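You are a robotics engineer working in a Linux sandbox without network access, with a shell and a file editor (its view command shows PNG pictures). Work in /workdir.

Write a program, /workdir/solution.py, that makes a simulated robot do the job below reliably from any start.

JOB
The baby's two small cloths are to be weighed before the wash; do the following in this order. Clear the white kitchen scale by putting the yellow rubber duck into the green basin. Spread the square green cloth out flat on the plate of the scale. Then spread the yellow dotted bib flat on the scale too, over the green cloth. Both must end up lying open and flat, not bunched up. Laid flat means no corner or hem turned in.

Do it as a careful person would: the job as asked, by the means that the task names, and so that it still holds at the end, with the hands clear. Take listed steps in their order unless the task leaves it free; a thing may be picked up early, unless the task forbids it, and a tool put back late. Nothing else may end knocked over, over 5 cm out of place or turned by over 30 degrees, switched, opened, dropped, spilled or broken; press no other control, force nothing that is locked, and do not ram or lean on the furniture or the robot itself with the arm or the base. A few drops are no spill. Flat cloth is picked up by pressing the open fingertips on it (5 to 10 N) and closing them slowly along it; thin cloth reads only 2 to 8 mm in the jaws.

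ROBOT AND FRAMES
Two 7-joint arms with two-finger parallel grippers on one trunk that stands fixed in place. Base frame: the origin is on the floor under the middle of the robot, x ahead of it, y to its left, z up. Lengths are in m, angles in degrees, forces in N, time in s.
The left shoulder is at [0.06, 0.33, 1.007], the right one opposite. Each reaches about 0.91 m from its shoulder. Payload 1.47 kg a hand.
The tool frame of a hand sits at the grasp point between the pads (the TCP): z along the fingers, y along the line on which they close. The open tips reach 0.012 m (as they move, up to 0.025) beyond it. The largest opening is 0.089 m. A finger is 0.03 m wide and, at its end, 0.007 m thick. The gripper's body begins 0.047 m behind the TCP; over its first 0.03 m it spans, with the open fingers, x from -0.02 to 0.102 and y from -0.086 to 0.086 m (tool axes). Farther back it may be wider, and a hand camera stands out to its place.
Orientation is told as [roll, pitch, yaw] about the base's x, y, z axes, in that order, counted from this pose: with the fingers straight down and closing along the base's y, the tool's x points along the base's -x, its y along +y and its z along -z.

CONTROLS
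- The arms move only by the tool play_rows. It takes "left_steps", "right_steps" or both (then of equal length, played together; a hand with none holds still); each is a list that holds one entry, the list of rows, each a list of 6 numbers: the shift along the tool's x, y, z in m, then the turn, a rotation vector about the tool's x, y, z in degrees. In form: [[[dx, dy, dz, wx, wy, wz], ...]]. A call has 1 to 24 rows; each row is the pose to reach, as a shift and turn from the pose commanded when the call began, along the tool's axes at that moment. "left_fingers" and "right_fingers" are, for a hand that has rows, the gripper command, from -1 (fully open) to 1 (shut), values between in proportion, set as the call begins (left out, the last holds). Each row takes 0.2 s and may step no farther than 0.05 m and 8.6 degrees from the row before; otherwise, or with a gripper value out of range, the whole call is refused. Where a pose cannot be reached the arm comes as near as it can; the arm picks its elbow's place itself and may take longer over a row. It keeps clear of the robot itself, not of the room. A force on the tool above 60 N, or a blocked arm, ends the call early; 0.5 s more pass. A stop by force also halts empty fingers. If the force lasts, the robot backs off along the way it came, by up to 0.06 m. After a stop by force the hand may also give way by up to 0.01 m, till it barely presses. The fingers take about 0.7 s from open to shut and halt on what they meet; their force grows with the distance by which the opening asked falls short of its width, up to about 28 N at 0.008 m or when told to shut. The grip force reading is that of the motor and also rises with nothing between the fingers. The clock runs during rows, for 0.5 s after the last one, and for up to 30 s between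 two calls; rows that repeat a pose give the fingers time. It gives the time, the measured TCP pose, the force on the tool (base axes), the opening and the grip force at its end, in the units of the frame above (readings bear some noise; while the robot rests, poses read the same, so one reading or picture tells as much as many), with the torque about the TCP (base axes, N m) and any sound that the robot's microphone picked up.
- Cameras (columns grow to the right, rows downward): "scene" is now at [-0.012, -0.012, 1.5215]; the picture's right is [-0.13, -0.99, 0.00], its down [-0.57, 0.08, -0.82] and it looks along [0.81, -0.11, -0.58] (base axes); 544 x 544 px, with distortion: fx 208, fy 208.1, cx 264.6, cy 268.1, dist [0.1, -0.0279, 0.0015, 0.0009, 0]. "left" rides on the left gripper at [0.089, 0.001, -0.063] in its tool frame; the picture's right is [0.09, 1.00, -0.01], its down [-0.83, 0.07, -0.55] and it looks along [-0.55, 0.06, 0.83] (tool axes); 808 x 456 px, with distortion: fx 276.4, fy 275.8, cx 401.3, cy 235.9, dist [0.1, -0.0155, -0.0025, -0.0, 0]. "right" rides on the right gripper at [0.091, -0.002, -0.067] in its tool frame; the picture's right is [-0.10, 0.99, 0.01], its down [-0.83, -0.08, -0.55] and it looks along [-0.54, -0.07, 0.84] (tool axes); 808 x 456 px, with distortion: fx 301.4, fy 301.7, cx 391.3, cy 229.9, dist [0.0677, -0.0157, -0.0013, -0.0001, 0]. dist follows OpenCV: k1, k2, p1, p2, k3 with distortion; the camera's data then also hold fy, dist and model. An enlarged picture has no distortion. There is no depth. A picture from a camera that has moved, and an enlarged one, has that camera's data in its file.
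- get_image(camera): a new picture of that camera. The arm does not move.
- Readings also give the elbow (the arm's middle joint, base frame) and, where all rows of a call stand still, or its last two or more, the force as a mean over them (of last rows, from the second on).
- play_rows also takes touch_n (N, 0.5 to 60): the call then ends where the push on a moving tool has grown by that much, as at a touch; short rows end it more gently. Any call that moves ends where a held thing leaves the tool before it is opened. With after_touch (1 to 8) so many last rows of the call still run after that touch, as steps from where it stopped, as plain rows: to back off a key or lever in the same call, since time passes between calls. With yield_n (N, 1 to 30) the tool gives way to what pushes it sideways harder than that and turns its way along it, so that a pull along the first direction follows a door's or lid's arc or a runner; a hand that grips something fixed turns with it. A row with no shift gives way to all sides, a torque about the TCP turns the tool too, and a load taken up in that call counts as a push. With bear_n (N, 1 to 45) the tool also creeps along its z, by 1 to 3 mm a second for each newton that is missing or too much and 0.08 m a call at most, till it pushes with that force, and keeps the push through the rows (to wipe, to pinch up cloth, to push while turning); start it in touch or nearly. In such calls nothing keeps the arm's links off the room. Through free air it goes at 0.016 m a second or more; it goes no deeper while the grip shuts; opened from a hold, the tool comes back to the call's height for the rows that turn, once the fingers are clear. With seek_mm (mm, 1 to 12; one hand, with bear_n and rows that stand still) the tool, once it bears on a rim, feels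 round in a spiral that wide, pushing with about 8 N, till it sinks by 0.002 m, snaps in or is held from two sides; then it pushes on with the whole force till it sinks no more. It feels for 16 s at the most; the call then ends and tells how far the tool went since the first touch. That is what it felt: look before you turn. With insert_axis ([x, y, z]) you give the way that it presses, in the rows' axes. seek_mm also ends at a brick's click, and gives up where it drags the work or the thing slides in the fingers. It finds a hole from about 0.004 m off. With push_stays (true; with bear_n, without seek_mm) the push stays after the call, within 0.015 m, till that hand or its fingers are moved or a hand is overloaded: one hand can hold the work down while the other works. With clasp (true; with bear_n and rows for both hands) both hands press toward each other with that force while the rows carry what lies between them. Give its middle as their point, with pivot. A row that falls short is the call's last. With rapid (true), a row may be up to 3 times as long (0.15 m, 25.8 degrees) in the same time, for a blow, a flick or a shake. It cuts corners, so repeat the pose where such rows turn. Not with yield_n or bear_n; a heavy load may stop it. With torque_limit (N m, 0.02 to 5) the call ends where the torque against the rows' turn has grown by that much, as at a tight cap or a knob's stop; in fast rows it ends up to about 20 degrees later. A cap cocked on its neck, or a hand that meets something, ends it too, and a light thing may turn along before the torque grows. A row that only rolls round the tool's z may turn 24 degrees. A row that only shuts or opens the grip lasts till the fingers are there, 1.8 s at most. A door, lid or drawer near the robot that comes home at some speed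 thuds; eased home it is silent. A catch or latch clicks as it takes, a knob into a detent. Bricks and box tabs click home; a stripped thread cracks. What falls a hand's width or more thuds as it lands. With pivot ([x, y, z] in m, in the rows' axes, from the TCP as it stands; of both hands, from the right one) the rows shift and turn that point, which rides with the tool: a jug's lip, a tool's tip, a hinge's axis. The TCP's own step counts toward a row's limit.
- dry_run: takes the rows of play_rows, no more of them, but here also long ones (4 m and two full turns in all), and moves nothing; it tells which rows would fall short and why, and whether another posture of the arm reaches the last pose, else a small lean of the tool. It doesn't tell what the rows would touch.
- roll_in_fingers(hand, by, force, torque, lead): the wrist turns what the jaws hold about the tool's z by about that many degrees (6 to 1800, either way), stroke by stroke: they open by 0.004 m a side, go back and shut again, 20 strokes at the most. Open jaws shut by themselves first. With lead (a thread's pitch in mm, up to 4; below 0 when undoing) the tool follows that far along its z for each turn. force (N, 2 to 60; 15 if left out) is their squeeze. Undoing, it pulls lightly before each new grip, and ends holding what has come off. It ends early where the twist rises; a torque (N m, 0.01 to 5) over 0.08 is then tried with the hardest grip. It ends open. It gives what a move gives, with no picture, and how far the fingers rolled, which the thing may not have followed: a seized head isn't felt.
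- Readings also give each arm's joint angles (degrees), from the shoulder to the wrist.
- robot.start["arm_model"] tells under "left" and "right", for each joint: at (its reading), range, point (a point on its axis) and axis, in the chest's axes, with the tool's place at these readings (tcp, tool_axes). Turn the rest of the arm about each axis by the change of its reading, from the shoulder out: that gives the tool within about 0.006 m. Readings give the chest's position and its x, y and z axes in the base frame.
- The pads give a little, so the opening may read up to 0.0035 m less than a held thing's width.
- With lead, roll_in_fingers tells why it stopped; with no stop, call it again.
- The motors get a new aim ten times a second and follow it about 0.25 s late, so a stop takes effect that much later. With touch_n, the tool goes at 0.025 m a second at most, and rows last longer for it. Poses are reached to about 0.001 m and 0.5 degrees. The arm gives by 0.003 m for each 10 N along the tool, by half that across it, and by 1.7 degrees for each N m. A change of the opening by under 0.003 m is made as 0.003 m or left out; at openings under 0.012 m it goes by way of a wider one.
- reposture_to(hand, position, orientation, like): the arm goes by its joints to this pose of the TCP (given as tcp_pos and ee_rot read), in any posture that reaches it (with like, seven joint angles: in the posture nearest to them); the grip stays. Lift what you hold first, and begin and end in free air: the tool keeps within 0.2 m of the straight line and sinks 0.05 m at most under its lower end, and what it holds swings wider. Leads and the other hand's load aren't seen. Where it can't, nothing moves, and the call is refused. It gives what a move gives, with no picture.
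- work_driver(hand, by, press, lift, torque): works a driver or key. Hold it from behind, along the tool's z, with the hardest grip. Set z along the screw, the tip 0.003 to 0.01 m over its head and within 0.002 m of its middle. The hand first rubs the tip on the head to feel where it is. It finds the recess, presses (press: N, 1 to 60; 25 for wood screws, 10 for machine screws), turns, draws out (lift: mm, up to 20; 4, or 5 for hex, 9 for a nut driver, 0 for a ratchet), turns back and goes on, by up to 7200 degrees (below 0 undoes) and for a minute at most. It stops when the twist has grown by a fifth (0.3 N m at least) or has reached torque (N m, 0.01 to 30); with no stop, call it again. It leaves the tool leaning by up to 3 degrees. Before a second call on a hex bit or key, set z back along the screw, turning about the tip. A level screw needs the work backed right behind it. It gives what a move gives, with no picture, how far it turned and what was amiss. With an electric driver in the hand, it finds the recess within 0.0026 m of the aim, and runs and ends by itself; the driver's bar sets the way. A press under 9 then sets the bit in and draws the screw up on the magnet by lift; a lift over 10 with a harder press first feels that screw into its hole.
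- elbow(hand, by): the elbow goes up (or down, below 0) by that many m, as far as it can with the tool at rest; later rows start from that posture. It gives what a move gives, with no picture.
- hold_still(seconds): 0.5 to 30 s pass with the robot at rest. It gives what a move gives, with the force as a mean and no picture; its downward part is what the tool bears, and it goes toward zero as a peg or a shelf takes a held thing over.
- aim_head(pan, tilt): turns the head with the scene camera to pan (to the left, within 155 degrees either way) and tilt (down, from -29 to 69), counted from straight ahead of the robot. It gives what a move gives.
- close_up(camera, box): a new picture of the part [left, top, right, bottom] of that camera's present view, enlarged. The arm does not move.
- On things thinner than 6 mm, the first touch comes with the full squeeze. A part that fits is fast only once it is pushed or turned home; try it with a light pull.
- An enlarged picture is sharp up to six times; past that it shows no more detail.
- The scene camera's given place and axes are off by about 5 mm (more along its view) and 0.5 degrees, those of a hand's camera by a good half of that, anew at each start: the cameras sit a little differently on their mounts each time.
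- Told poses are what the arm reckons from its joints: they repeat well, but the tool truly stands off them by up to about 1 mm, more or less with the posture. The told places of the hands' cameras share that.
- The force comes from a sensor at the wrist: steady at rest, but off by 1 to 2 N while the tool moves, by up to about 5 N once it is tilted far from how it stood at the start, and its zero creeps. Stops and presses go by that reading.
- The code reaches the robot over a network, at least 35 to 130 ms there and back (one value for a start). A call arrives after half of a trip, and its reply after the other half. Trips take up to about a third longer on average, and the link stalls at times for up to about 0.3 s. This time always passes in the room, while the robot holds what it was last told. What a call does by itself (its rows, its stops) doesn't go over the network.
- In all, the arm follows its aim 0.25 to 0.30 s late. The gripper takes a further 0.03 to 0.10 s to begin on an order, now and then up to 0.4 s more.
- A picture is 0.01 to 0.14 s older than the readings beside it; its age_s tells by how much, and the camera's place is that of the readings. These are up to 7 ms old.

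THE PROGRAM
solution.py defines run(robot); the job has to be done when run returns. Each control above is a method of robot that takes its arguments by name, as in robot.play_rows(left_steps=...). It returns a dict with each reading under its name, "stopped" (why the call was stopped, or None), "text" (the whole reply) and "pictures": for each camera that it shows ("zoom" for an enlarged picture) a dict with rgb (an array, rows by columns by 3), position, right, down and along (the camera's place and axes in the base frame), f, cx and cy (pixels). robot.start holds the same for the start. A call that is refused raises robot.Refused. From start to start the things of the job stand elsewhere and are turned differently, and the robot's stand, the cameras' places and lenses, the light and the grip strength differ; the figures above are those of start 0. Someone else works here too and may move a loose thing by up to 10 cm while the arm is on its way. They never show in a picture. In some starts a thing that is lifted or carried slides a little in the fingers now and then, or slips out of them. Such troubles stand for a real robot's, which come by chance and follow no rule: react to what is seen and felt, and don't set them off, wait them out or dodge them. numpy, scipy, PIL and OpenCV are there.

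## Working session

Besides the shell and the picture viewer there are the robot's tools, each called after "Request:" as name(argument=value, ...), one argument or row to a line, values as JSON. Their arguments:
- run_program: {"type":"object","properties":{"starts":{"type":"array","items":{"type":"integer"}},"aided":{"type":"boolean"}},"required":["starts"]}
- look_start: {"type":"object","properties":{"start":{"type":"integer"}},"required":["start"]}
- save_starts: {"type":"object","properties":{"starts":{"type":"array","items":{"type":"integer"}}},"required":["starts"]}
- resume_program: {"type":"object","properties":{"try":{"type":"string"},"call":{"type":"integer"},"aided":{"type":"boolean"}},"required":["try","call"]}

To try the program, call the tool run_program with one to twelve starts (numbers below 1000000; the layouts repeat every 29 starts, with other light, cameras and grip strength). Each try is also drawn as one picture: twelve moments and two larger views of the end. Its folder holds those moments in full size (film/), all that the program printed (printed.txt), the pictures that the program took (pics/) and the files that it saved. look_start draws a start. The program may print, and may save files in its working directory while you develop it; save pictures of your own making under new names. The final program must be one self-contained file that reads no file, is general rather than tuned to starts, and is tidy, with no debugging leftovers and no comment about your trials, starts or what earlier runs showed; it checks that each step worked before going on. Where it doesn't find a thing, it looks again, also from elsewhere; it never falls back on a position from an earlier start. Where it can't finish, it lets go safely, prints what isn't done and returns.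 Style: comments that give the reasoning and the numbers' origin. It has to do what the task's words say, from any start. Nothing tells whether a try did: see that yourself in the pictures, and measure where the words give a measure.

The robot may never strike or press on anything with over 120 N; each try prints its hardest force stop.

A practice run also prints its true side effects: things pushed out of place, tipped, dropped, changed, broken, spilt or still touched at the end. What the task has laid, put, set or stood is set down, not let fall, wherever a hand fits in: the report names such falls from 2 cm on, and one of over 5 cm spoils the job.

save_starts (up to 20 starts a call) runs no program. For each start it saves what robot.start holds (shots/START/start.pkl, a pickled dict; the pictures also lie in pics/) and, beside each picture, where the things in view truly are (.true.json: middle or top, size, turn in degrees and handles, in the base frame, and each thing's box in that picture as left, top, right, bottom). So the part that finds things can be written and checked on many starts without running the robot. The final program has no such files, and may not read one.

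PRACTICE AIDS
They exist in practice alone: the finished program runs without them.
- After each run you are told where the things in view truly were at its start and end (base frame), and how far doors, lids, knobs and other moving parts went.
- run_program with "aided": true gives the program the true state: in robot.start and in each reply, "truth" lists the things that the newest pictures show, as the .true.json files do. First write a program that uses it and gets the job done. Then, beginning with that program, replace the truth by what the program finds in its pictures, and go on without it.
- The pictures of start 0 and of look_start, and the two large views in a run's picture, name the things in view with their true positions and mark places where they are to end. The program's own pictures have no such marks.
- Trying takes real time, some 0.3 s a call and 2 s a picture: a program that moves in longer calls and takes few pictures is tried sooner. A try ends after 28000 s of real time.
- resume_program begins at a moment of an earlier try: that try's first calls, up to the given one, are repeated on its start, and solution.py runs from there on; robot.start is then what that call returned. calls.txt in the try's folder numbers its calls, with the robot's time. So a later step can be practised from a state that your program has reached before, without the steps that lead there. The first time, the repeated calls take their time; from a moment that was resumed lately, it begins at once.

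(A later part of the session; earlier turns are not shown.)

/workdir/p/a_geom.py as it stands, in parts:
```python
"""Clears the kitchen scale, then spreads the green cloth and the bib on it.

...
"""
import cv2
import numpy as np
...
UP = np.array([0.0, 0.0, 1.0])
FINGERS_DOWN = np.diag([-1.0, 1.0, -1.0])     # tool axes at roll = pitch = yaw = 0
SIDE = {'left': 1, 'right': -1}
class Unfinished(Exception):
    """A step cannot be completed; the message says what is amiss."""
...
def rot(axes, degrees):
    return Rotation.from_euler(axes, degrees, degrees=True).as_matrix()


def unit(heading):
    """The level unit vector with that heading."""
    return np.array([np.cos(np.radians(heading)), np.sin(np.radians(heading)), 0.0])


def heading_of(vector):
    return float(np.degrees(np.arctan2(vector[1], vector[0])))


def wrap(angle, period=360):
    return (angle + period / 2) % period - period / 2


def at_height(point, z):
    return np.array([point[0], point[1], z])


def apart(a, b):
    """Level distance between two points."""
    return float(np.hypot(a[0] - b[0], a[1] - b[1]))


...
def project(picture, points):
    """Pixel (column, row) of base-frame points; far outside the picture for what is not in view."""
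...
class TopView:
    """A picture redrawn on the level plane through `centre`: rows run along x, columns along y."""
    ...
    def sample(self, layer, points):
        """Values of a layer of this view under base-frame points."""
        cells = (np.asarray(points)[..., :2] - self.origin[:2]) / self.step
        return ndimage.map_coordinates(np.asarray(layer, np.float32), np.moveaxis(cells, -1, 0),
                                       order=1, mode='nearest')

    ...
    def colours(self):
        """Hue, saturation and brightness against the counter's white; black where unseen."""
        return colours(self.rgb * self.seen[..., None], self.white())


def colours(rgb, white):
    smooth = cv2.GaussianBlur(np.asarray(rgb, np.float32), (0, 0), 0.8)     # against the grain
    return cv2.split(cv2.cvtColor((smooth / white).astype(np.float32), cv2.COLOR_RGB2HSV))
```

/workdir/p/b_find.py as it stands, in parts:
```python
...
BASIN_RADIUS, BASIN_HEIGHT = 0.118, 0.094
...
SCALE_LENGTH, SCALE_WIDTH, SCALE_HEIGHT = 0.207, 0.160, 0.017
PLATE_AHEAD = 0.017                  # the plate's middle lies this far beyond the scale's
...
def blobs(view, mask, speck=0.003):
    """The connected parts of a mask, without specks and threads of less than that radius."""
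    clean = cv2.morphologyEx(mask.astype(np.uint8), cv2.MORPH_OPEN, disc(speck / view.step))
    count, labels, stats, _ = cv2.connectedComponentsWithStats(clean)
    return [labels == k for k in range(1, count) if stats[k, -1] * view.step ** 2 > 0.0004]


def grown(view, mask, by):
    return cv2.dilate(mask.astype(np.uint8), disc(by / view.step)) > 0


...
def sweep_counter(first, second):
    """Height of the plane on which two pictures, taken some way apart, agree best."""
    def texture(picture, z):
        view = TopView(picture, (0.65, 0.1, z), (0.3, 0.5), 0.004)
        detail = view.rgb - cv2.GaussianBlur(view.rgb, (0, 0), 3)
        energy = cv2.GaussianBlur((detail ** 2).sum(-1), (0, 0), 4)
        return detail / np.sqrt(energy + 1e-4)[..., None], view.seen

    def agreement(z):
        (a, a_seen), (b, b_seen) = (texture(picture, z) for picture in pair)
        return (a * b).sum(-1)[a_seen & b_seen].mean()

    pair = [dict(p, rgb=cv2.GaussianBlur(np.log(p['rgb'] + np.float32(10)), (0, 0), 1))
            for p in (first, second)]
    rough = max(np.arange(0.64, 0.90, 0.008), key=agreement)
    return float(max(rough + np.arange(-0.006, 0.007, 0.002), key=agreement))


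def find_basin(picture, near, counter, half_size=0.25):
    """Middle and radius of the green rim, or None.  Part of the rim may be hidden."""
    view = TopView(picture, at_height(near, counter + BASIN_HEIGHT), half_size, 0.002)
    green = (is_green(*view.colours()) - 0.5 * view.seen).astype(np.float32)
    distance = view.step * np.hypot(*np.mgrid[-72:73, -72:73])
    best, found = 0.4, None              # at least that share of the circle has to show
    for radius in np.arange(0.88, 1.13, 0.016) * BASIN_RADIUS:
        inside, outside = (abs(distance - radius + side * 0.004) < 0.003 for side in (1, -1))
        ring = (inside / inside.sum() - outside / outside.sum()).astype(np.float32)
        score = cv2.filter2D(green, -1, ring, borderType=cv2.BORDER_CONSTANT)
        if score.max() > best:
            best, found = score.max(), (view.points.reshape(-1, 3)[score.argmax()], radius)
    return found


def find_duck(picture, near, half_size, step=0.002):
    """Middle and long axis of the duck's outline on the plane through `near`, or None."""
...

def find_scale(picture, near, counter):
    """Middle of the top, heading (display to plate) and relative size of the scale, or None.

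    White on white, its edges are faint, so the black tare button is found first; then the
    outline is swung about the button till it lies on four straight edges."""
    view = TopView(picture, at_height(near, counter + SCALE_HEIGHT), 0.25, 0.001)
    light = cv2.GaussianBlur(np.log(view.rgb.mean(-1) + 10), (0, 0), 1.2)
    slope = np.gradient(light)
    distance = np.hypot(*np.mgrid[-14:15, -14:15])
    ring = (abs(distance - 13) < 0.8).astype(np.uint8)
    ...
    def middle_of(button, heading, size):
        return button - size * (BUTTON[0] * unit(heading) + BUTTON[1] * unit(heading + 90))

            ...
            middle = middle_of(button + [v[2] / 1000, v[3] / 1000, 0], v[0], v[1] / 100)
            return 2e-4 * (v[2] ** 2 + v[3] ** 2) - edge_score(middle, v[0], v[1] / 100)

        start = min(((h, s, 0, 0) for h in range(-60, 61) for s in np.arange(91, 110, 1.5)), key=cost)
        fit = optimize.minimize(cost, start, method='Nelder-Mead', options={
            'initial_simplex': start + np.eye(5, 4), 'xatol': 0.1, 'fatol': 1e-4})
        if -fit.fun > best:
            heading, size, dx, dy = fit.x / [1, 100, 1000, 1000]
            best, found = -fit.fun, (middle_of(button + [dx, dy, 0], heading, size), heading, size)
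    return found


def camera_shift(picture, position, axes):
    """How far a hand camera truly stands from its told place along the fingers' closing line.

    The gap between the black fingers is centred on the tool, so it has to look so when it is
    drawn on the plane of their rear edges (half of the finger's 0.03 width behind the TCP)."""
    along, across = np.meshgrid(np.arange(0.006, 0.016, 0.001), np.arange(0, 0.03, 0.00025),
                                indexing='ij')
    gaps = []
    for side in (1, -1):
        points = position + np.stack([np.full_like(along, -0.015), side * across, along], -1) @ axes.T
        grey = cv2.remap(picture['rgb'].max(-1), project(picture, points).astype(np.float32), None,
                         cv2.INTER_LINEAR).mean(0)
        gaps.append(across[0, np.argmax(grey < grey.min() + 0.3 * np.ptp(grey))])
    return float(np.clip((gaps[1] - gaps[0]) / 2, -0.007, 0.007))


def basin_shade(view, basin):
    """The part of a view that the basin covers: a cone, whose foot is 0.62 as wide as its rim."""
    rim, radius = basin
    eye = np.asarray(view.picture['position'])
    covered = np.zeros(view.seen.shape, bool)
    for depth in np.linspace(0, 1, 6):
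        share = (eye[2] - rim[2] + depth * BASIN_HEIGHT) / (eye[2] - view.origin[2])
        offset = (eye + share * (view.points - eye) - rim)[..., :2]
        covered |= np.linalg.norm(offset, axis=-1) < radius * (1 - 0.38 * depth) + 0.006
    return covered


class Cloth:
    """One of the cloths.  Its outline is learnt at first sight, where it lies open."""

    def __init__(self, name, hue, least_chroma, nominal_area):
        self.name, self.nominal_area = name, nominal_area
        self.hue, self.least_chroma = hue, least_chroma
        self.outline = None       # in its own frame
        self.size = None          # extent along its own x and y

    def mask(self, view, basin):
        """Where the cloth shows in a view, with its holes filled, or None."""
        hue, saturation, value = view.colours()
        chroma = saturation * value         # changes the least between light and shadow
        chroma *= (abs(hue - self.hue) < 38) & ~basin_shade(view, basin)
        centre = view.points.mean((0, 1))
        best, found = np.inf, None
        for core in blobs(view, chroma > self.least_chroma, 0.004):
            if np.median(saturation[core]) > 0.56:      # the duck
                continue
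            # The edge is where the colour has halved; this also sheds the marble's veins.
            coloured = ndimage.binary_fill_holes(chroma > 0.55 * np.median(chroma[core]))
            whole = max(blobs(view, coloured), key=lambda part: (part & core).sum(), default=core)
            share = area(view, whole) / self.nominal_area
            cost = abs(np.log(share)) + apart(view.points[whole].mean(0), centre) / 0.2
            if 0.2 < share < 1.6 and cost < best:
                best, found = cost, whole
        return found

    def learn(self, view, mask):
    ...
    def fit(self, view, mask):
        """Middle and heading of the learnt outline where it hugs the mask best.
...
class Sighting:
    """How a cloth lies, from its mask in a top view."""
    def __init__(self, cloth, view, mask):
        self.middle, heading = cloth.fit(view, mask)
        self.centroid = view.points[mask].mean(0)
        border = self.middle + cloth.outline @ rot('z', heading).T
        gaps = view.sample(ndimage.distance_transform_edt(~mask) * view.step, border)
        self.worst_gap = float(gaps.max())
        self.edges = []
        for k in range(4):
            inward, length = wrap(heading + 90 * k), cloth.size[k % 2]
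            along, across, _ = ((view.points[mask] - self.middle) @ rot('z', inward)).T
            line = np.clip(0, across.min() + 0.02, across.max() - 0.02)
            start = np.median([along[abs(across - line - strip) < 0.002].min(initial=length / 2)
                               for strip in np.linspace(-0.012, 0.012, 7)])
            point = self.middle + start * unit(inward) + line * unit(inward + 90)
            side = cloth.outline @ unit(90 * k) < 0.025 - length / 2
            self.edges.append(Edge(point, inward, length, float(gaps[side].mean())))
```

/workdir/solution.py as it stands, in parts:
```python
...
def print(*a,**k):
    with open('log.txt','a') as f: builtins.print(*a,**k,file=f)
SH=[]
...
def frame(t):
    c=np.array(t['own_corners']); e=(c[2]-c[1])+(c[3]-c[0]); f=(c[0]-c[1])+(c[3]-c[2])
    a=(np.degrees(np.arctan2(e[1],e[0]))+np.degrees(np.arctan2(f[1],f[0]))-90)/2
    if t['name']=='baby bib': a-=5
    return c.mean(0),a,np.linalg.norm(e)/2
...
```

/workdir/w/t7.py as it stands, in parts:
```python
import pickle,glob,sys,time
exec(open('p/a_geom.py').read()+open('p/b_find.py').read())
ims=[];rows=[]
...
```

View /workdir/w/o.png

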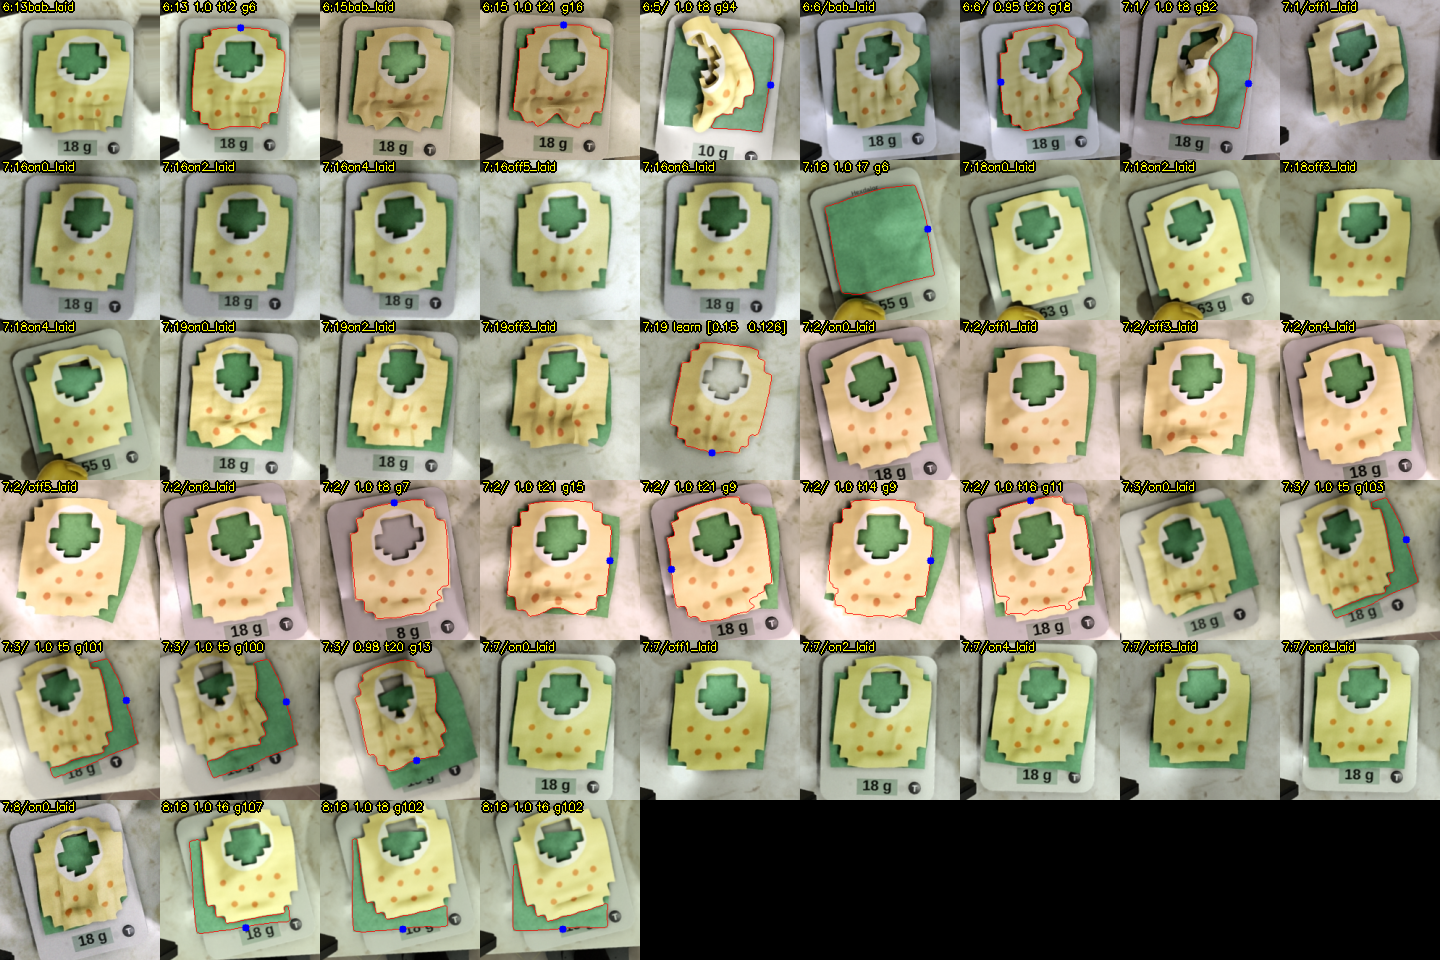

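```bash
cd /workdir && python3 - <<'E'
s=open('p/b_find.py').read()
s=s.replace("""            # The edge is where the colour has halved; this also sheds the marble's veins.
            coloured = ndimage.binary_fill_holes(chroma > 0.55 * np.median(chroma[core]))
""","""            # The edge is where the colour has halved, which also sheds the marble's veins and
            # warm shadows.  The brightest parts are washed out, so less is asked of them.
            least = np.where(value > np.median(value[core]), 0.35, 0.55) * np.median(chroma[core])
            coloured = ndimage.binary_fill_holes(chroma > least)
""").replace("""        self.centroid = view.points[mask].mean(0)
""","""        self.points = view.points[mask]
        self.centroid = self.points.mean(0)
""").replace("((view.points[mask] - self.middle)","((self.points - self.middle)")
s=s.replace("""        self.size = None          # extent along its own x and y
""","""        self.size = None          # extent along its own x and y
        self.place = None         # where it was last seen or put
""")
s=s.replace('''def find_scale(''','''class Scale:
    """The kitchen scale: middle of its top, heading from display to plate, and relative size."""

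    def __init__(self, middle, heading, size):
        self.middle, self.heading, self.size = middle, heading, size
        self.plate = middle + size * PLATE_AHEAD * unit(heading)

    def distance(self, points):
        """How far points lie outside its outline; below 0 on it."""
        own = ((points - self.middle) @ rot('z', self.heading))[..., :2]
        return (abs(own) - self.size * np.array([SCALE_LENGTH, SCALE_WIDTH]) / 2).max(-1)


def find_scale(''').replace('''Middle of the top, heading (display to plate) and relative size of the scale, or None.''','The scale, or None.').replace("-fit.fun, (middle_of(button + [dx, dy, 0], heading, size), heading, size)","-fit.fun, Scale(middle_of(button + [dx, dy, 0], heading, size), heading, size)")
a=s.index("def basin_shade"); b=s.index("class Cloth")
s=s[:a]+s[b:]
s=s.replace("basin_shade(view, basin)","basin.hides(view)")
s=s.replace('''def find_basin(''','''class Basin:
    """The basin: a cone whose foot is 0.62 as wide as its rim."""

    def __init__(self, foot, radius):
        self.foot, self.radius = foot, radius
        self.height = BASIN_HEIGHT * radius / BASIN_RADIUS

    def contains(self, points, margin):
        up = (points[..., 2] - self.foot[2]) / self.height
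        radius = self.radius * np.clip(0.62 + 0.45 * up, 0, 1)       # the lip is upright
        out = np.linalg.norm((points - self.foot)[..., :2], axis=-1)
        return (out < radius + margin) & (up < 1 + margin / self.height)

    def hides(self, view):
        """The part of a top view that shows the basin."""
        eye = np.asarray(view.picture['position'])
        shares = (eye[2] - self.foot[2] - np.linspace(0, self.height, 6)) / (eye[2] - view.origin[2])
        return np.any([self.contains(eye + share * (view.points - eye), 0.008) for share in shares], 0)


def find_basin(''').replace('Middle and radius of the green rim, or None.  Part of the rim may be hidden.','The basin, by the circle of its green rim, or None.  Part of the rim may be hidden.').replace("""            best, found = score.max(), (view.points.reshape(-1, 3)[score.argmax()], radius)
""","""            middle = view.points.reshape(-1, 3)[score.argmax()]
            best, found = score.max(), Basin(at_height(middle, counter), radius)
""")
open('p/b_find.py','w').write(s)
E
cat > p/c_arm.py <<'E'
# --------------------------------------------------------------------------- the arms

TIP_REACH = 0.024        # the nearly shut fingertips end this far beyond the TCP

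# Points on the gripper's skin in tool axes: fingers, their linkages, the camera and the wrist.
HAND_SKIN = np.array(
    [(x, y, z) for x in (-0.015, 0.015) for y in (-0.05, 0, 0.05) for z in (0.015, -0.02)]
    + [(x, y, z) for x in (-0.02, 0.02) for y in (-0.086, 0, 0.086) for z in (-0.047, -0.09)]
    + [(x, y, -0.047) for x in (0.05, 0.08, 0.107) for y in (-0.03, 0, 0.03)]
    + [(x, y, -0.11) for x in (-0.045, 0.045) for y in (-0.045, 0.045)])


class Arm:
    """One arm with its gripper and camera.  A pose is (TCP position, tool axes as columns)."""

    def __init__(self, robot, name):
        self.robot, self.name, self.side = robot, name, SIDE[name]
        self.shoulder = np.array([0.06, 0.33 * self.side, 1.007])
        self.reply = robot.start
        self.shut = False
        self.camera_shift = 0.0

    @property
    def position(self):
        return np.array(self.reply[self.name + '_tcp_pos'])

    @property
    def axes(self):
        return rot('xyz', self.reply[self.name + '_ee_rot']) @ FINGERS_DOWN

    @property
    def opening(self):
        return self.reply[self.name + '_grip_width']

    def attitude(self, heading, lean, roll=0):
        """Tool axes that close along `heading`, with the camera on the side of the other arm.

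        `lean` tilts the hand about its closing line and so raises the camera; `roll` swings the
        fingers out along the heading, which adds reach."""
        return (rot('z', heading) @ rot('y', -roll) @ rot('z', 90 * self.side) @ rot('y', lean)
                @ FINGERS_DOWN)

    def reaches(self, pose):
        """From the arm's model: the wrist's last bend lies 0.247 behind the TCP and 0.076 to one
        side, and at most 0.649 from the shoulder; 0.01 is kept so that the elbow stays bent."""
        position, axes = pose
        wrist = position - 0.247 * axes[:, 2] - self.shoulder
        along = wrist @ axes[:, 2]
        return np.hypot(along, np.sqrt(wrist @ wrist - along ** 2) - 0.076) < 0.639

    def pose_for(self, point, heading, lean, most_roll=40, own=(0, 0, TIP_REACH)):
        """The pose with least roll that puts the tool's point `own` at `point`, or None."""
        for roll in sorted(range(-most_roll, most_roll + 1), key=abs):
            axes = self.attitude(heading, lean, roll)
            pose = point - axes @ own, axes
            if self.reaches(pose):
                return pose
        return None

    def play(self, rows, opening=None, **options):
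        if opening is not None:
            options[self.name + '_fingers'] = float(np.clip(1 - 2 * opening / 0.089, -1, 1))
            self.shut = opening == 0
        self.reply = self.robot.play_rows(**{self.name + '_steps': [rows]}, **options)
        return not self.reply['stopped']

    def follow(self, poses, step=0.04, **options):
        """Goes through the poses, `step` a row.  False if a touch or a lost load stopped it."""
        path = [(self.position, self.axes)]
        for pose in poses:
            if pose is None:
                raise Unfinished(f'the {self.name} hand cannot reach far enough')
            position, axes = path[-1]
            shift, turn = pose[0] - position, Rotation.from_matrix(axes.T @ pose[1]).as_rotvec()
            count = 1 + int(max(np.linalg.norm(shift) / step, np.degrees(np.linalg.norm(turn)) / 8))
            path += [(position + share * shift, axes @ Rotation.from_rotvec(share * turn).as_matrix())
                     for share in np.arange(1, count + 1) / count]
        for first in range(0, len(path) - 1, 24):
            position, axes = path[first]
            rows = [np.r_[axes.T @ (p - position),
                          Rotation.from_matrix(axes.T @ a).as_rotvec(degrees=True)].tolist()
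                    for p, a in path[first + 1:first + 25]]
            if not self.play(rows, **options):
                return False
        return True

    def go(self, *poses, **options):
        """A move through free air, which has to arrive."""
        self.follow(poses, **options)
        if np.linalg.norm(self.position - poses[-1][0]) > 0.03:
            raise Unfinished(f'the {self.name} arm did not get where it was sent')

    def shift(self, by, **options):
        return self.follow([(self.position + by, self.axes)], **options)

    def travel(self, pose, over, **options):
        """Rises to the height `over`, if it is lower, crosses there and comes down to the pose."""
        corners = []
        for position, axes in (self.position, self.axes), pose:
            if position[2] < over:
                corner = at_height(position, over)
                while not self.reaches((corner, axes)):       # higher up, the reach is shorter
                    corner += 0.003 * unit(heading_of(self.shoulder - corner))
                corners.append((corner, axes))
        self.go(*corners, pose, **options)

    def touch_down(self, depth, force=2):
        """Lowers the hand by up to `depth`; True if it met something."""
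        return not self.shift(-depth * UP, step=0.003, touch_n=force)

    def pressing(self, force):
        """Options for a move that keeps pushing straight down with that force."""
        return {'bear_n': force, 'insert_axis': (self.axes.T @ -UP).tolist()}

    def stay(self, rows=1, **options):
        return self.play([[0] * 6] * rows, **options)

    def picture(self):
        picture = self.robot.get_image(camera=self.name)['pictures'][self.name]
        return dict(picture, position=picture['position'] + self.camera_shift * self.axes[:, 1])


E
cat > p/d_job.py <<'E'
# --------------------------------------------------------------------------- the job

WIDE_OPEN = 0.089
CLOTH_THICKNESS = 0.005
DUCK_GRIP_HEIGHT = 0.034     # the pads span the widest part of the body, the palm clears the head
FLAT_GAP = 0.010             # open cloth fills its outline to within this; a turned corner does not
ON_TARGET = 0.018            # about the margin of the scale's top around a cloth

# (opening, push, leans to try).  A nearly upright hand pinches with its fingers' whole width, and
# 0.026 gathers a pleat that keeps the edge straight.  The light pinch takes only a top layer.
FIRM_PINCH = (0.026, 7, (4, 8, 12))
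LIGHT_PINCH = (0.018, 3, (10, 14))


class Job:
    def __init__(self, robot):
        self.robot = robot
        self.left, self.right = self.arms = Arm(robot, 'left'), Arm(robot, 'right')
        self.green = Cloth('green cloth', hue=135, least_chroma=0.10, nominal_area=0.018)
        self.bib = Cloth('bib', hue=45, least_chroma=0.17, nominal_area=0.016)
        self.counter = self.basin = self.scale = None
        self.busy = None          # the arm that is out over the work
        self.to_do = ['put the duck into the basin', 'spread the green cloth on the scale',
                      'spread the bib over the green cloth']

    # ---- moving about and looking

    def travel(self, arm, pose, **options):
        """One arm at a time works, and it crosses 0.15 over the counter, well over the basin."""
        if self.busy not in (None, arm):
            self.park(self.busy)
        self.busy = arm
        arm.travel(pose, self.counter + 0.15, **options)

    def park(self, arm):
        """Beside the work and out of the head camera's way."""
        arm.travel((np.array([0.40, 0.42 * arm.side, self.counter + 0.27]), arm.attitude(0, 15)),
                   self.counter + 0.18)
        if self.busy is arm:
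            self.busy = None

    def look_down(self, arm, point, distance=0.25):
        """A hand camera's picture from over the point.  The camera sits at (0.09, 0, -0.065) in
        the tool, and 21 degrees off the tool's axis lies halfway between fingers and frame."""
        sight = np.array([0.09, 0, -0.065]) + distance * rot('y', -21) @ UP
        pose = (arm.pose_for(point, 0, 21, 15, own=sight) or arm.pose_for(point, 0, 30, 50, own=sight))
        if pose is None:
            raise Unfinished('a thing lies beyond the reach of the arms')
        self.travel(arm, pose, opening=WIDE_OPEN)
        return arm.picture()

    def head_picture(self, pan=0):
        """The counter within the arms' reach, enlarged, with the hands out of the way."""
        if self.busy:
            self.park(self.busy)
        self.robot.aim_head(pan=pan, tilt=48)
        whole = self.robot.get_image(camera='scene')['pictures']['scene']
        corners = np.array([(x, y, self.counter) for x in (0.33, 1.0) for y in (-0.55, 0.55)])
        pixels = project(whole, corners @ rot('z', pan).T).clip(0, len(whole['rgb']) - 1)
        box = [int(v) for v in (*pixels.min(0), *pixels.max(0))]
        return self.robot.close_up(camera='scene', box=box)['pictures']['zoom']

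    def counter_view(self, picture):
        return TopView(picture, (0.68, 0.05, self.counter), (0.38, 0.62), 0.003)

    def search(self, name, find, picture=None):
        """Looks for a thing with the head, then with the head turned, then with the hands."""
        looks = [lambda: picture or self.head_picture()]
        looks += [lambda pan=pan: self.head_picture(pan) for pan in (20, -20)]
        looks += [lambda arm=arm, y=y: self.look_down(arm, np.array([0.62, y, self.counter]), 0.38)
                  for arm, y in ((self.left, 0.25), (self.left, 0.05), (self.right, -0.15))]
        for look in looks:
            found = find(look())
            if found is not None:
                return found
        raise Unfinished(f'the {name} is nowhere to be seen')

    def search_duck(self, picture=None):
        middle = (0.66, 0.05, self.counter + 0.05)
        return self.search('duck', lambda p: find_duck(p, middle, (0.36, 0.6), 0.003), picture)[0]

    def search_cloth(self, cloth, picture=None):
        def find(picture):
            view = self.counter_view(picture)
            mask = cloth.mask(view, self.basin)
            return None if mask is None else view.points[mask].mean(0)

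        cloth.place = self.search(cloth.name, find, picture)

    def measure_scale(self, near):
        for offset in (0, 0, 0), (-0.05, 0.03, 0), (0.03, -0.03, 0):
            scale = find_scale(self.look_down(self.left, at_height(near, self.counter + SCALE_HEIGHT) + offset),
                               near, self.counter)
            if scale:
                self.scale = scale
                return
        raise Unfinished('the scale is nowhere to be seen')

    def ground(self, point):
        """Height of what a thing at that point lies on."""
        return self.counter + SCALE_HEIGHT * (self.scale.distance(point) < 0)

    def room(self, view, ignore=False):
        """For each cell of a counter view, the distance to the nearest thing or edge.  The counter's
        front is white like its top, so it is only trusted as far as the scale stands on it."""
        _, saturation, value = view.colours()
        things = np.any(blobs(view, (saturation * value > 0.17) | (value < 0.35), 0.003), 0)
        things |= self.scale.distance(view.points) < 0
        things |= view.points[..., 0] < self.scale.middle[0] - SCALE_LENGTH / 2
        return ndimage.distance_transform_edt(~things | ignore) * view.step

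    def free_spot(self, view, room, aside, radius):
        """The bare patch of that radius nearest to a point `aside` to the left of the plate."""
        points = view.points[room > radius]
        if not len(points):
            raise Unfinished('there is no free patch of counter')
        return points[np.linalg.norm(points - self.scale.plate - [0, aside, 0], axis=1).argmin()]

    def survey(self):
        """Finds the counter's height and the things, and checks the left camera's mounting."""
        first = self.left.picture()
        self.left.shift([0, 0.12, 0])
        self.counter = sweep_counter(first, self.left.picture())
        for arm in self.arms:
            self.park(arm)
        picture = self.head_picture()
        self.basin = self.search(
            'basin', lambda p: find_basin(p, (0.66, 0), self.counter, (0.42, 0.65)), picture)
        for cloth in self.green, self.bib:
            self.search_cloth(cloth, picture)
        duck = self.search_duck(picture)
        self.measure_scale(duck)

        # The pictures give the counter to within 0.01; a touch gives it to a millimetre.
        view = self.counter_view(picture)
        spot = self.free_spot(view, self.room(view), 0.17, 0.07)
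        self.travel(self.left, self.left.pose_for(spot + 0.03 * UP, 0, 4), opening=FIRM_PINCH[0])
        self.left.camera_shift = camera_shift(self.left.picture(), self.left.position, self.left.axes)
        if not self.left.touch_down(0.06):
            raise Unfinished('the counter is not where the pictures put it')
        self.counter = self.left.position[2] - TIP_REACH
        return duck

    # ---- the duck

    def measure_basin(self):
        """Looks into the basin; True if the duck is in it."""
        picture = self.look_down(self.right, self.basin.foot + BASIN_HEIGHT * UP)
        self.basin = self.search('basin', lambda p: find_basin(p, self.basin.foot, self.counter), picture)
        duck = find_duck(picture, self.basin.foot + 0.04 * UP, 0.25)
        return duck is not None and apart(duck[0], self.basin.foot) < 0.7 * self.basin.radius

    def duck_grip(self, middle, axis):
        """A pose across the duck's body that is in reach and clear of the basin, or None."""
        point = at_height(middle, self.ground(middle) + DUCK_GRIP_HEIGHT)
        across = wrap(axis + 90, 180)
        for twist in 0, 20, -20, 40, -40:
            for lean in 18, 30, 42:
                for arm in self.right, self.left:
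                    # 0.006 away from the camera: the pads' lower ends lie over the duck's middle.
                    pose = arm.pose_for(point, across + twist, lean, 25, own=(0.006, 0, 0.002))
                    way_in = [lift * UP for lift in (0, 0.03, 0.06)]
                    if pose and all(self.clears_basin((pose[0] + d, pose[1])) for d in way_in):
                        return arm, pose
        raise Unfinished('the duck lies where no hand can take it')

    def clears_basin(self, pose):
        return not self.basin.contains(pose[0] + HAND_SKIN @ pose[1].T, 0.004).any()

    def take_duck(self, near):
        """Returns the arm that holds the duck, or None.  Someone may move the duck, so it is looked
        at from above, again just before the fingers pass it, and again before they shut."""
        def sight(picture):
            return find_duck(picture, at_height(near, self.ground(near) + 0.04), 0.2)

        def still_there():
            now = sight(arm.picture())
            return now is not None and apart(now[0], seen[0]) < 0.014

        seen = sight(self.look_down(self.right, at_height(near, self.ground(near)), 0.26))
        if seen is None or apart(seen[0], near) > 0.05:
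            return None
        arm, (position, axes) = self.duck_grip(*seen)
        self.travel(arm, (position + 0.065 * UP, axes), opening=WIDE_OPEN, step=0.03)
        if not still_there():
            return None
        arm.follow([(position, axes)], step=0.005, touch_n=3)
        if arm.position[2] < position[2] + 0.012:
            arm.stay(opening=0)
            if arm.opening > 0.04:        # the body; the head alone is narrower
                return arm
            arm.stay(opening=WIDE_OPEN)
        arm.follow([(position + 0.08 * UP, axes)], step=0.02)
        return None

    def put_duck_in_basin(self, arm):
        """Carries the duck over the rim and stands it on the basin's floor.  False if it slipped out."""
        def carry(point, **options):
            return arm.follow([(point, axes)], **options) and arm.opening > 0.02

        axes = arm.axes
        over = self.counter + self.basin.height + DUCK_GRIP_HEIGHT + 0.025
        if not (carry(at_height(arm.position, over), step=0.02)
                and carry(at_height(self.basin.foot, over), step=0.03)):
            return False
        self.basin = find_basin(arm.picture(), self.basin.foot, self.counter) or self.basin
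        floor = self.basin.foot + (0.004 + DUCK_GRIP_HEIGHT) * UP
        if not carry(at_height(floor, over - 0.01), step=0.02):
            return False
        arm.follow([(floor - 0.01 * UP, axes)], step=0.005, touch_n=3)
        if arm.opening > 0.02 and arm.position[2] > floor[2] + 0.03:
            raise Unfinished('the hand met something on its way into the basin')
        arm.stay(opening=min(arm.opening + 0.018, WIDE_OPEN))
        return True

    def clear_scale(self, duck):
        self.measure_basin()
        for _ in range(8):
            arm = self.take_duck(duck)
            if arm:
                if not self.put_duck_in_basin(arm):
                    self.let_go(arm)
                if self.measure_basin():
                    return
            duck = self.search_duck()
        raise Unfinished('the duck could not be held')

    # ---- the cloths

    def look_at(self, cloth):
        """How the cloth lies, seen from straight over it by the left hand."""
        for _ in range(4):
            point = at_height(cloth.place, self.bed(cloth, cloth.place) + CLOTH_THICKNESS / 2)
            view = TopView(self.look_down(self.left, point), point, 0.16, 0.001)
            mask = cloth.mask(view, self.basin)
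            if mask is None:
                self.search_cloth(cloth)
                continue
            cloth.place = view.points[mask].mean(0)
            if apart(cloth.place, point) < 0.03:      # else frame or fingers may cut part of it off
                if cloth.outline is None:
                    cloth.learn(view, mask)
                return Sighting(cloth, view, mask)
        raise Unfinished(f'the {cloth.name} cannot be made out')

    def on_green(self, cloth, point):
        return cloth is self.bib and apart(point, self.green.place) < 0.07

    def bed(self, cloth, point):
        """Height of what the cloth lies on when it is at that point."""
        return self.ground(point) + CLOTH_THICKNESS * self.on_green(cloth, point)

    def plan_lay(self, cloth, edge, goal, pinch):
        """(arm, pinch pose, lifting poses, laying poses) that take the cloth by this edge and
        spread it around `goal`, square to the scale; None if no hand can."""
        opening, _, leans = pinch
        inward = unit(edge.inward)
        inset = -0.001           # the outer finger comes down just outside the hem
        while self.ground(edge.point) == self.counter and inset < 0.012 and min(
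                self.scale.distance(edge.point + (inset - 0.013) * inward + s * unit(edge.inward + 90))
                for s in (-0.015, 0.015)) < 0:
            inset += 0.002       # ... unless its back would then land on the scale
        grip = at_height(edge.point + (inset + opening / 2) * inward, 0)
        grip[2] = self.ground(grip) + CLOTH_THICKNESS * self.on_green(cloth, cloth.place)
        hang = edge.length - inset - opening          # from the fingertips to the hem
        bed = self.bed(cloth, goal)
        high = max(bed, self.counter + SCALE_HEIGHT) + hang + 0.022
        # Rising toward the cloth's middle peels it off instead of dragging it.
        lift = [grip + 0.005 * inward + 0.04 * UP, at_height(grip + 0.05 * inward, high)]
        turns = sorted((wrap(self.scale.heading + 90 * k - edge.inward) for k in range(4)), key=abs)
        for turn, lean, arm in itertools.product(turns[:3], leans, self.arms):
            # The hem lands first; then the hand backs away and down, so the cloth unrolls after it.
            ahead = unit(edge.inward + turn)
            hem = at_height(goal, bed) + ahead * edge.length / 2
            lay = [hem + ahead * along + UP * up for along, up in (
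                (0.012, high - bed), (0.008, hang + 0.012), (-0.025, hang - 0.015),
                (0.015 - hang, 0.04), (-hang, 0.016))]
            heading = wrap(edge.inward + turn / 2, 180) - turn / 2
            # With more than 4 degrees of roll the inner finger would miss the cloth.
            poses = ([arm.pose_for(grip, heading, lean, 4)]
                     + [arm.pose_for(point, heading, lean) for point in lift]
                     + [arm.pose_for(point, heading + turn, lean) for point in lay])
            if all(pose and self.clears_basin(pose) for pose in poses):
                return arm, poses[0], poses[1:4], poses[4:]
        return None

    def lay(self, cloth, seen, plan, pinch):
        """Pinches, lifts and lays the cloth as planned.  False if it never got as far as laying."""
        arm, (position, axes), lifting, laying = plan
        opening, push, _ = pinch
        self.travel(arm, (position + 0.03 * UP, axes), opening=opening, step=0.03)
        if not arm.touch_down(0.045):
            return False
        arm.stay(4, **arm.pressing(push))
        arm.stay(opening=0)
        held = arm.opening > 0.001 and arm.follow(lifting, step=0.013) and arm.opening > 0.001
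        if held:
            arm.follow(laying, step=0.010)
        # Let go a finger's width over the bed, where the pleat has room to spring open.
        arm.stay(opening=0.042)
        arm.shift(0.04 * UP, step=0.02)
        return held

    def slide_nearer(self, cloth, aside):
        """Draws a cloth that lies beyond the reach of an upright hand to the left of the scale,
        with two fingertips pressed on it, along the two-legged way that keeps clearest of things."""
        seen, arm = self.look_at(cloth), self.left
        picture = self.head_picture()
        self.search_cloth(cloth, picture)
        error = at_height(seen.centroid - cloth.place, 0)       # of the head camera, hereabouts
        view = self.counter_view(dict(picture, position=picture['position'] + error))
        itself = np.zeros(view.seen.shape, bool)
        itself[tuple(((seen.points - view.origin)[:, :2] / view.step).round().astype(int).T)] = True
        room = self.room(view, grown(view, itself, 0.009) & (self.scale.distance(view.points) > 0))
        start = at_height(seen.centroid, self.counter)
        goal = self.free_spot(view, room, aside, 0.095)
        body = seen.points[::37] - start

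        def cost(via):
            way = np.r_[np.linspace(start, via, 12), np.linspace(via, goal, 12)]
            tight = np.exp(-view.sample(room, way[:, None] + body) / 0.005).sum(1)
            return tight.mean() + 3 * (apart(start, via) + apart(via, goal))

        via = min((start + [x, y, 0] for x in np.arange(-0.2, 0.04, 0.01)
                   for y in np.arange(-0.03, 0.25, 0.01)), key=cost)
        # Leaning toward the shoulder about the closing line keeps both fingertips down.
        outward = heading_of(start - arm.shoulder)
        for lean in range(20, 50, 2):
            poses = [arm.pose_for(point - 0.03 * unit(outward), outward + 90, lean, 0, own=(-0.013, 0, 0.021))
                     for point in (start + 0.025 * UP, via, goal)]
            if all(poses):
                break
        else:
            raise Unfinished(f'the {cloth.name} lies out of reach')
        self.travel(arm, poses[0], opening=0.055)
        if arm.touch_down(0.04):
            arm.stay(3, **arm.pressing(5))
            level = [(at_height(position, arm.position[2]), axes) for position, axes in poses[1:]]
            arm.follow(level, step=0.01, **arm.pressing(5))
            cloth.place = goal
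        arm.shift(0.03 * UP, step=0.015)

    def spread(self, cloth, goal):
        """Lays the cloth, again and again if need be, till it is seen flat around `goal`."""
        tried = []
        for _ in range(8):
            seen = self.look_at(cloth)
            if seen.worst_gap < FLAT_GAP and apart(seen.middle, goal) < ON_TARGET:
                return seen
            pinch = LIGHT_PINCH if self.on_green(cloth, cloth.place) else FIRM_PINCH

            # A fold opens when the cloth hangs from the whole edge opposite.  Among whole edges
            # the one nearest the robot comes first, and one that has just failed last.
            def drawback(edge):
                repeats = sum(abs(wrap(edge.inward - inward)) < 45 for inward in tried[-1:])
                return edge.gap + 0.002 * abs(edge.inward) / 90 + 0.005 * repeats * (seen.worst_gap > FLAT_GAP)

            plans = ((edge, self.plan_lay(cloth, edge, goal, pinch)) for edge in sorted(seen.edges, key=drawback))
            edge, plan = next((item for item in plans if item[1]), (None, None))
            if plan is None:
                if cloth is self.green and apart(self.bib.place, cloth.place) < 0.25:
                    self.slide_nearer(self.bib, 0.37)       # it lies in the way
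                self.slide_nearer(cloth, 0.19)
            elif self.lay(cloth, seen, plan, pinch):
                cloth.place = goal
                tried.append(heading_of(goal - plan[3][-1][0]))
            else:
                tried.append(edge.inward)
        raise Unfinished(f'the {cloth.name} does not come to lie flat')

    # ---- the whole

    def let_go(self, arm):
        """Sets down what the hand still holds, and opens it."""
        if arm.shut:
            if arm.opening > 0.001:
                arm.touch_down(arm.position[2] - self.counter)
            arm.stay(opening=WIDE_OPEN)

    def work(self):
        self.clear_scale(self.survey())
        self.to_do.pop(0)
        self.measure_scale(self.scale.plate)
        for cloth in self.green, self.bib:
            self.spread(cloth, self.scale.plate)
            self.to_do.pop(0)

    def withdraw(self):
        if self.busy:
            self.let_go(self.busy)
            self.park(self.busy)


def run(robot):
    job = Job(robot)
    for part in job.work, job.withdraw:
        try:
            part()
        except (Unfinished, robot.Refused) as trouble:
            print(f'Stopped: {trouble}.')
    print('Not done: ' + '; '.join(job.to_do) + '.' if job.to_do else 'Done.')
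E
sed -i 's/^import cv2$/import itertools\n\nimport cv2/' p/a_geom.py
cat > p/z_dev.py <<'E'


# ---- development wrapper (not part of the final program)
import pickle, json, traceback, time as _time
_run = run
def _f(x):
    if isinstance(x, (float, np.floating)): return '%.4g' % x
    if isinstance(x, np.ndarray): return '[' + ' '.join('%.3f' % v for v in x) + ']' if x.ndim == 1 else 'M'
    if isinstance(x, (tuple, list)): return '(' + ','.join(map(_f, x)) + ')'
    if isinstance(x, dict): return 'pic' if 'rgb' in x else str({k: _f(v) for k, v in x.items()})
    if isinstance(x, (Arm, Cloth)): return x.name
    if isinstance(x, (Job, TopView)): return ''
    if isinstance(x, Sighting): return f'mid {_f(x.middle)} worst {x.worst_gap*1e3:.0f} edges ' + ' '.join(f'{e.inward:.0f}:{e.gap*1e3:.1f}' for e in x.edges)
    if isinstance(x, (Basin, Scale, Edge)): return _f(list(vars(x).values()))
    return str(x)
def run(robot):
    LOG = open('log.txt', 'w', buffering=1); S = dict(t=0, n=0, tag='', d=0); T = {}; SH = []
    def log(*a): print(f"{S['n']:3d} {S['t']:6.1f}", *a, file=LOG)
    class P:
        Refused = robot.Refused; start = robot.start
        def __getattr__(s, n):
            def f(**k):
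                r = getattr(robot, n)(**k); S['n'] += 1; S['t'] = r.get('time', S['t'])
                t = r.get('truth') or []
                for x in (t.get('things', []) if isinstance(t, dict) else t): T[x['name']] = x
                for p in (r.get('pictures') or {}).values(): SH.append((f"{S['n']}", p, json.loads(json.dumps(T)), S['tag']))
                if n == 'play_rows':
                    h = 'left' if 'left_steps' in k else 'right'
                    log('   .', h[0], len(k[h + '_steps'][0]), r[h + '_tcp_pos'], r[h + '_ee_rot'], r[h + '_force'], r[h + '_grip_width'], r[h + '_grip_force'], (r['stopped'] or '')[:75], *[l[:200] for l in r['text'].split('\n') if 'out of reach' in l or 'sound' in l])
                return r
            return f
    def truth(n):
        t = T.get(n)
        if not t or 'kitchen scale pan' not in T: return ''
        pan = T['kitchen scale pan']; e = (np.mean(t['own_corners'], 0) - pan['top']) @ rot('z', pan['yaw'] + 90)
        return f"TRUE {n[:4]} open {t['lies_open']} top {1e3*(t['top_z']-pan['top'][2]):.0f} e {1e3*e[0]:.0f},{1e3*e[1]:.0f}"
    def wrapf(f, n):
        def g(*a, **k):
            S['tag'] = n; r = f(*a, **k); x = ''
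            if n == 'look_at': x = truth('wiping cloth') + (' ' + truth('baby bib') if a[1].name == 'bib' else '')
            if n == 'survey': x = f"counter {a[0].counter:.4f} shift {a[0].left.camera_shift:.4f} " + str(T.get('drip basin', {}).get('foot_top_z'))
            if n == 'plan_lay': log(n, _f(a[2]), '->', r and _f([r[0], r[1][0]]))
            else: log(n, _f(a[1]) if len(a) > 1 else '', '->', _f(r), x)
            return r
        return g
    for n in vars(Job).copy():
        if n in ('survey search_duck measure_basin take_duck put_duck_in_basin look_at plan_lay lay slide_nearer free_spot smooth green_undisturbed lies_as_seen hangs_open'.split()): setattr(Job, n, wrapf(getattr(Job, n), n))
    for n in 'sweep_counter find_basin find_duck find_scale'.split(): globals()[n] = wrapf(globals()[n], n)
    try: globals().get('experiment', lambda r, *a: _run(r))(P(), log, T)
    except Exception: log(traceback.format_exc()); print('CRASH')
    finally: pickle.dump(SH, open('shots.pkl', 'wb'))
E
cat > mk.sh <<'E'
#!/bin/sh
# mk.sh [dev [extra.py]]
cat p/a_geom.py p/b_find.py p/c_arm.py p/d_job.py > solution.py
[ -n "$1" ] && cat p/z_dev.py $2 >> solution.py
python3 -c "import solution" && wc -l solution.py
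E
chmod +x mk.sh; ./mk.sh dev; df -h . | tail -1
```

```text
976 solution.py
/dev/vda        252G  2.7G   79G   4% /
```

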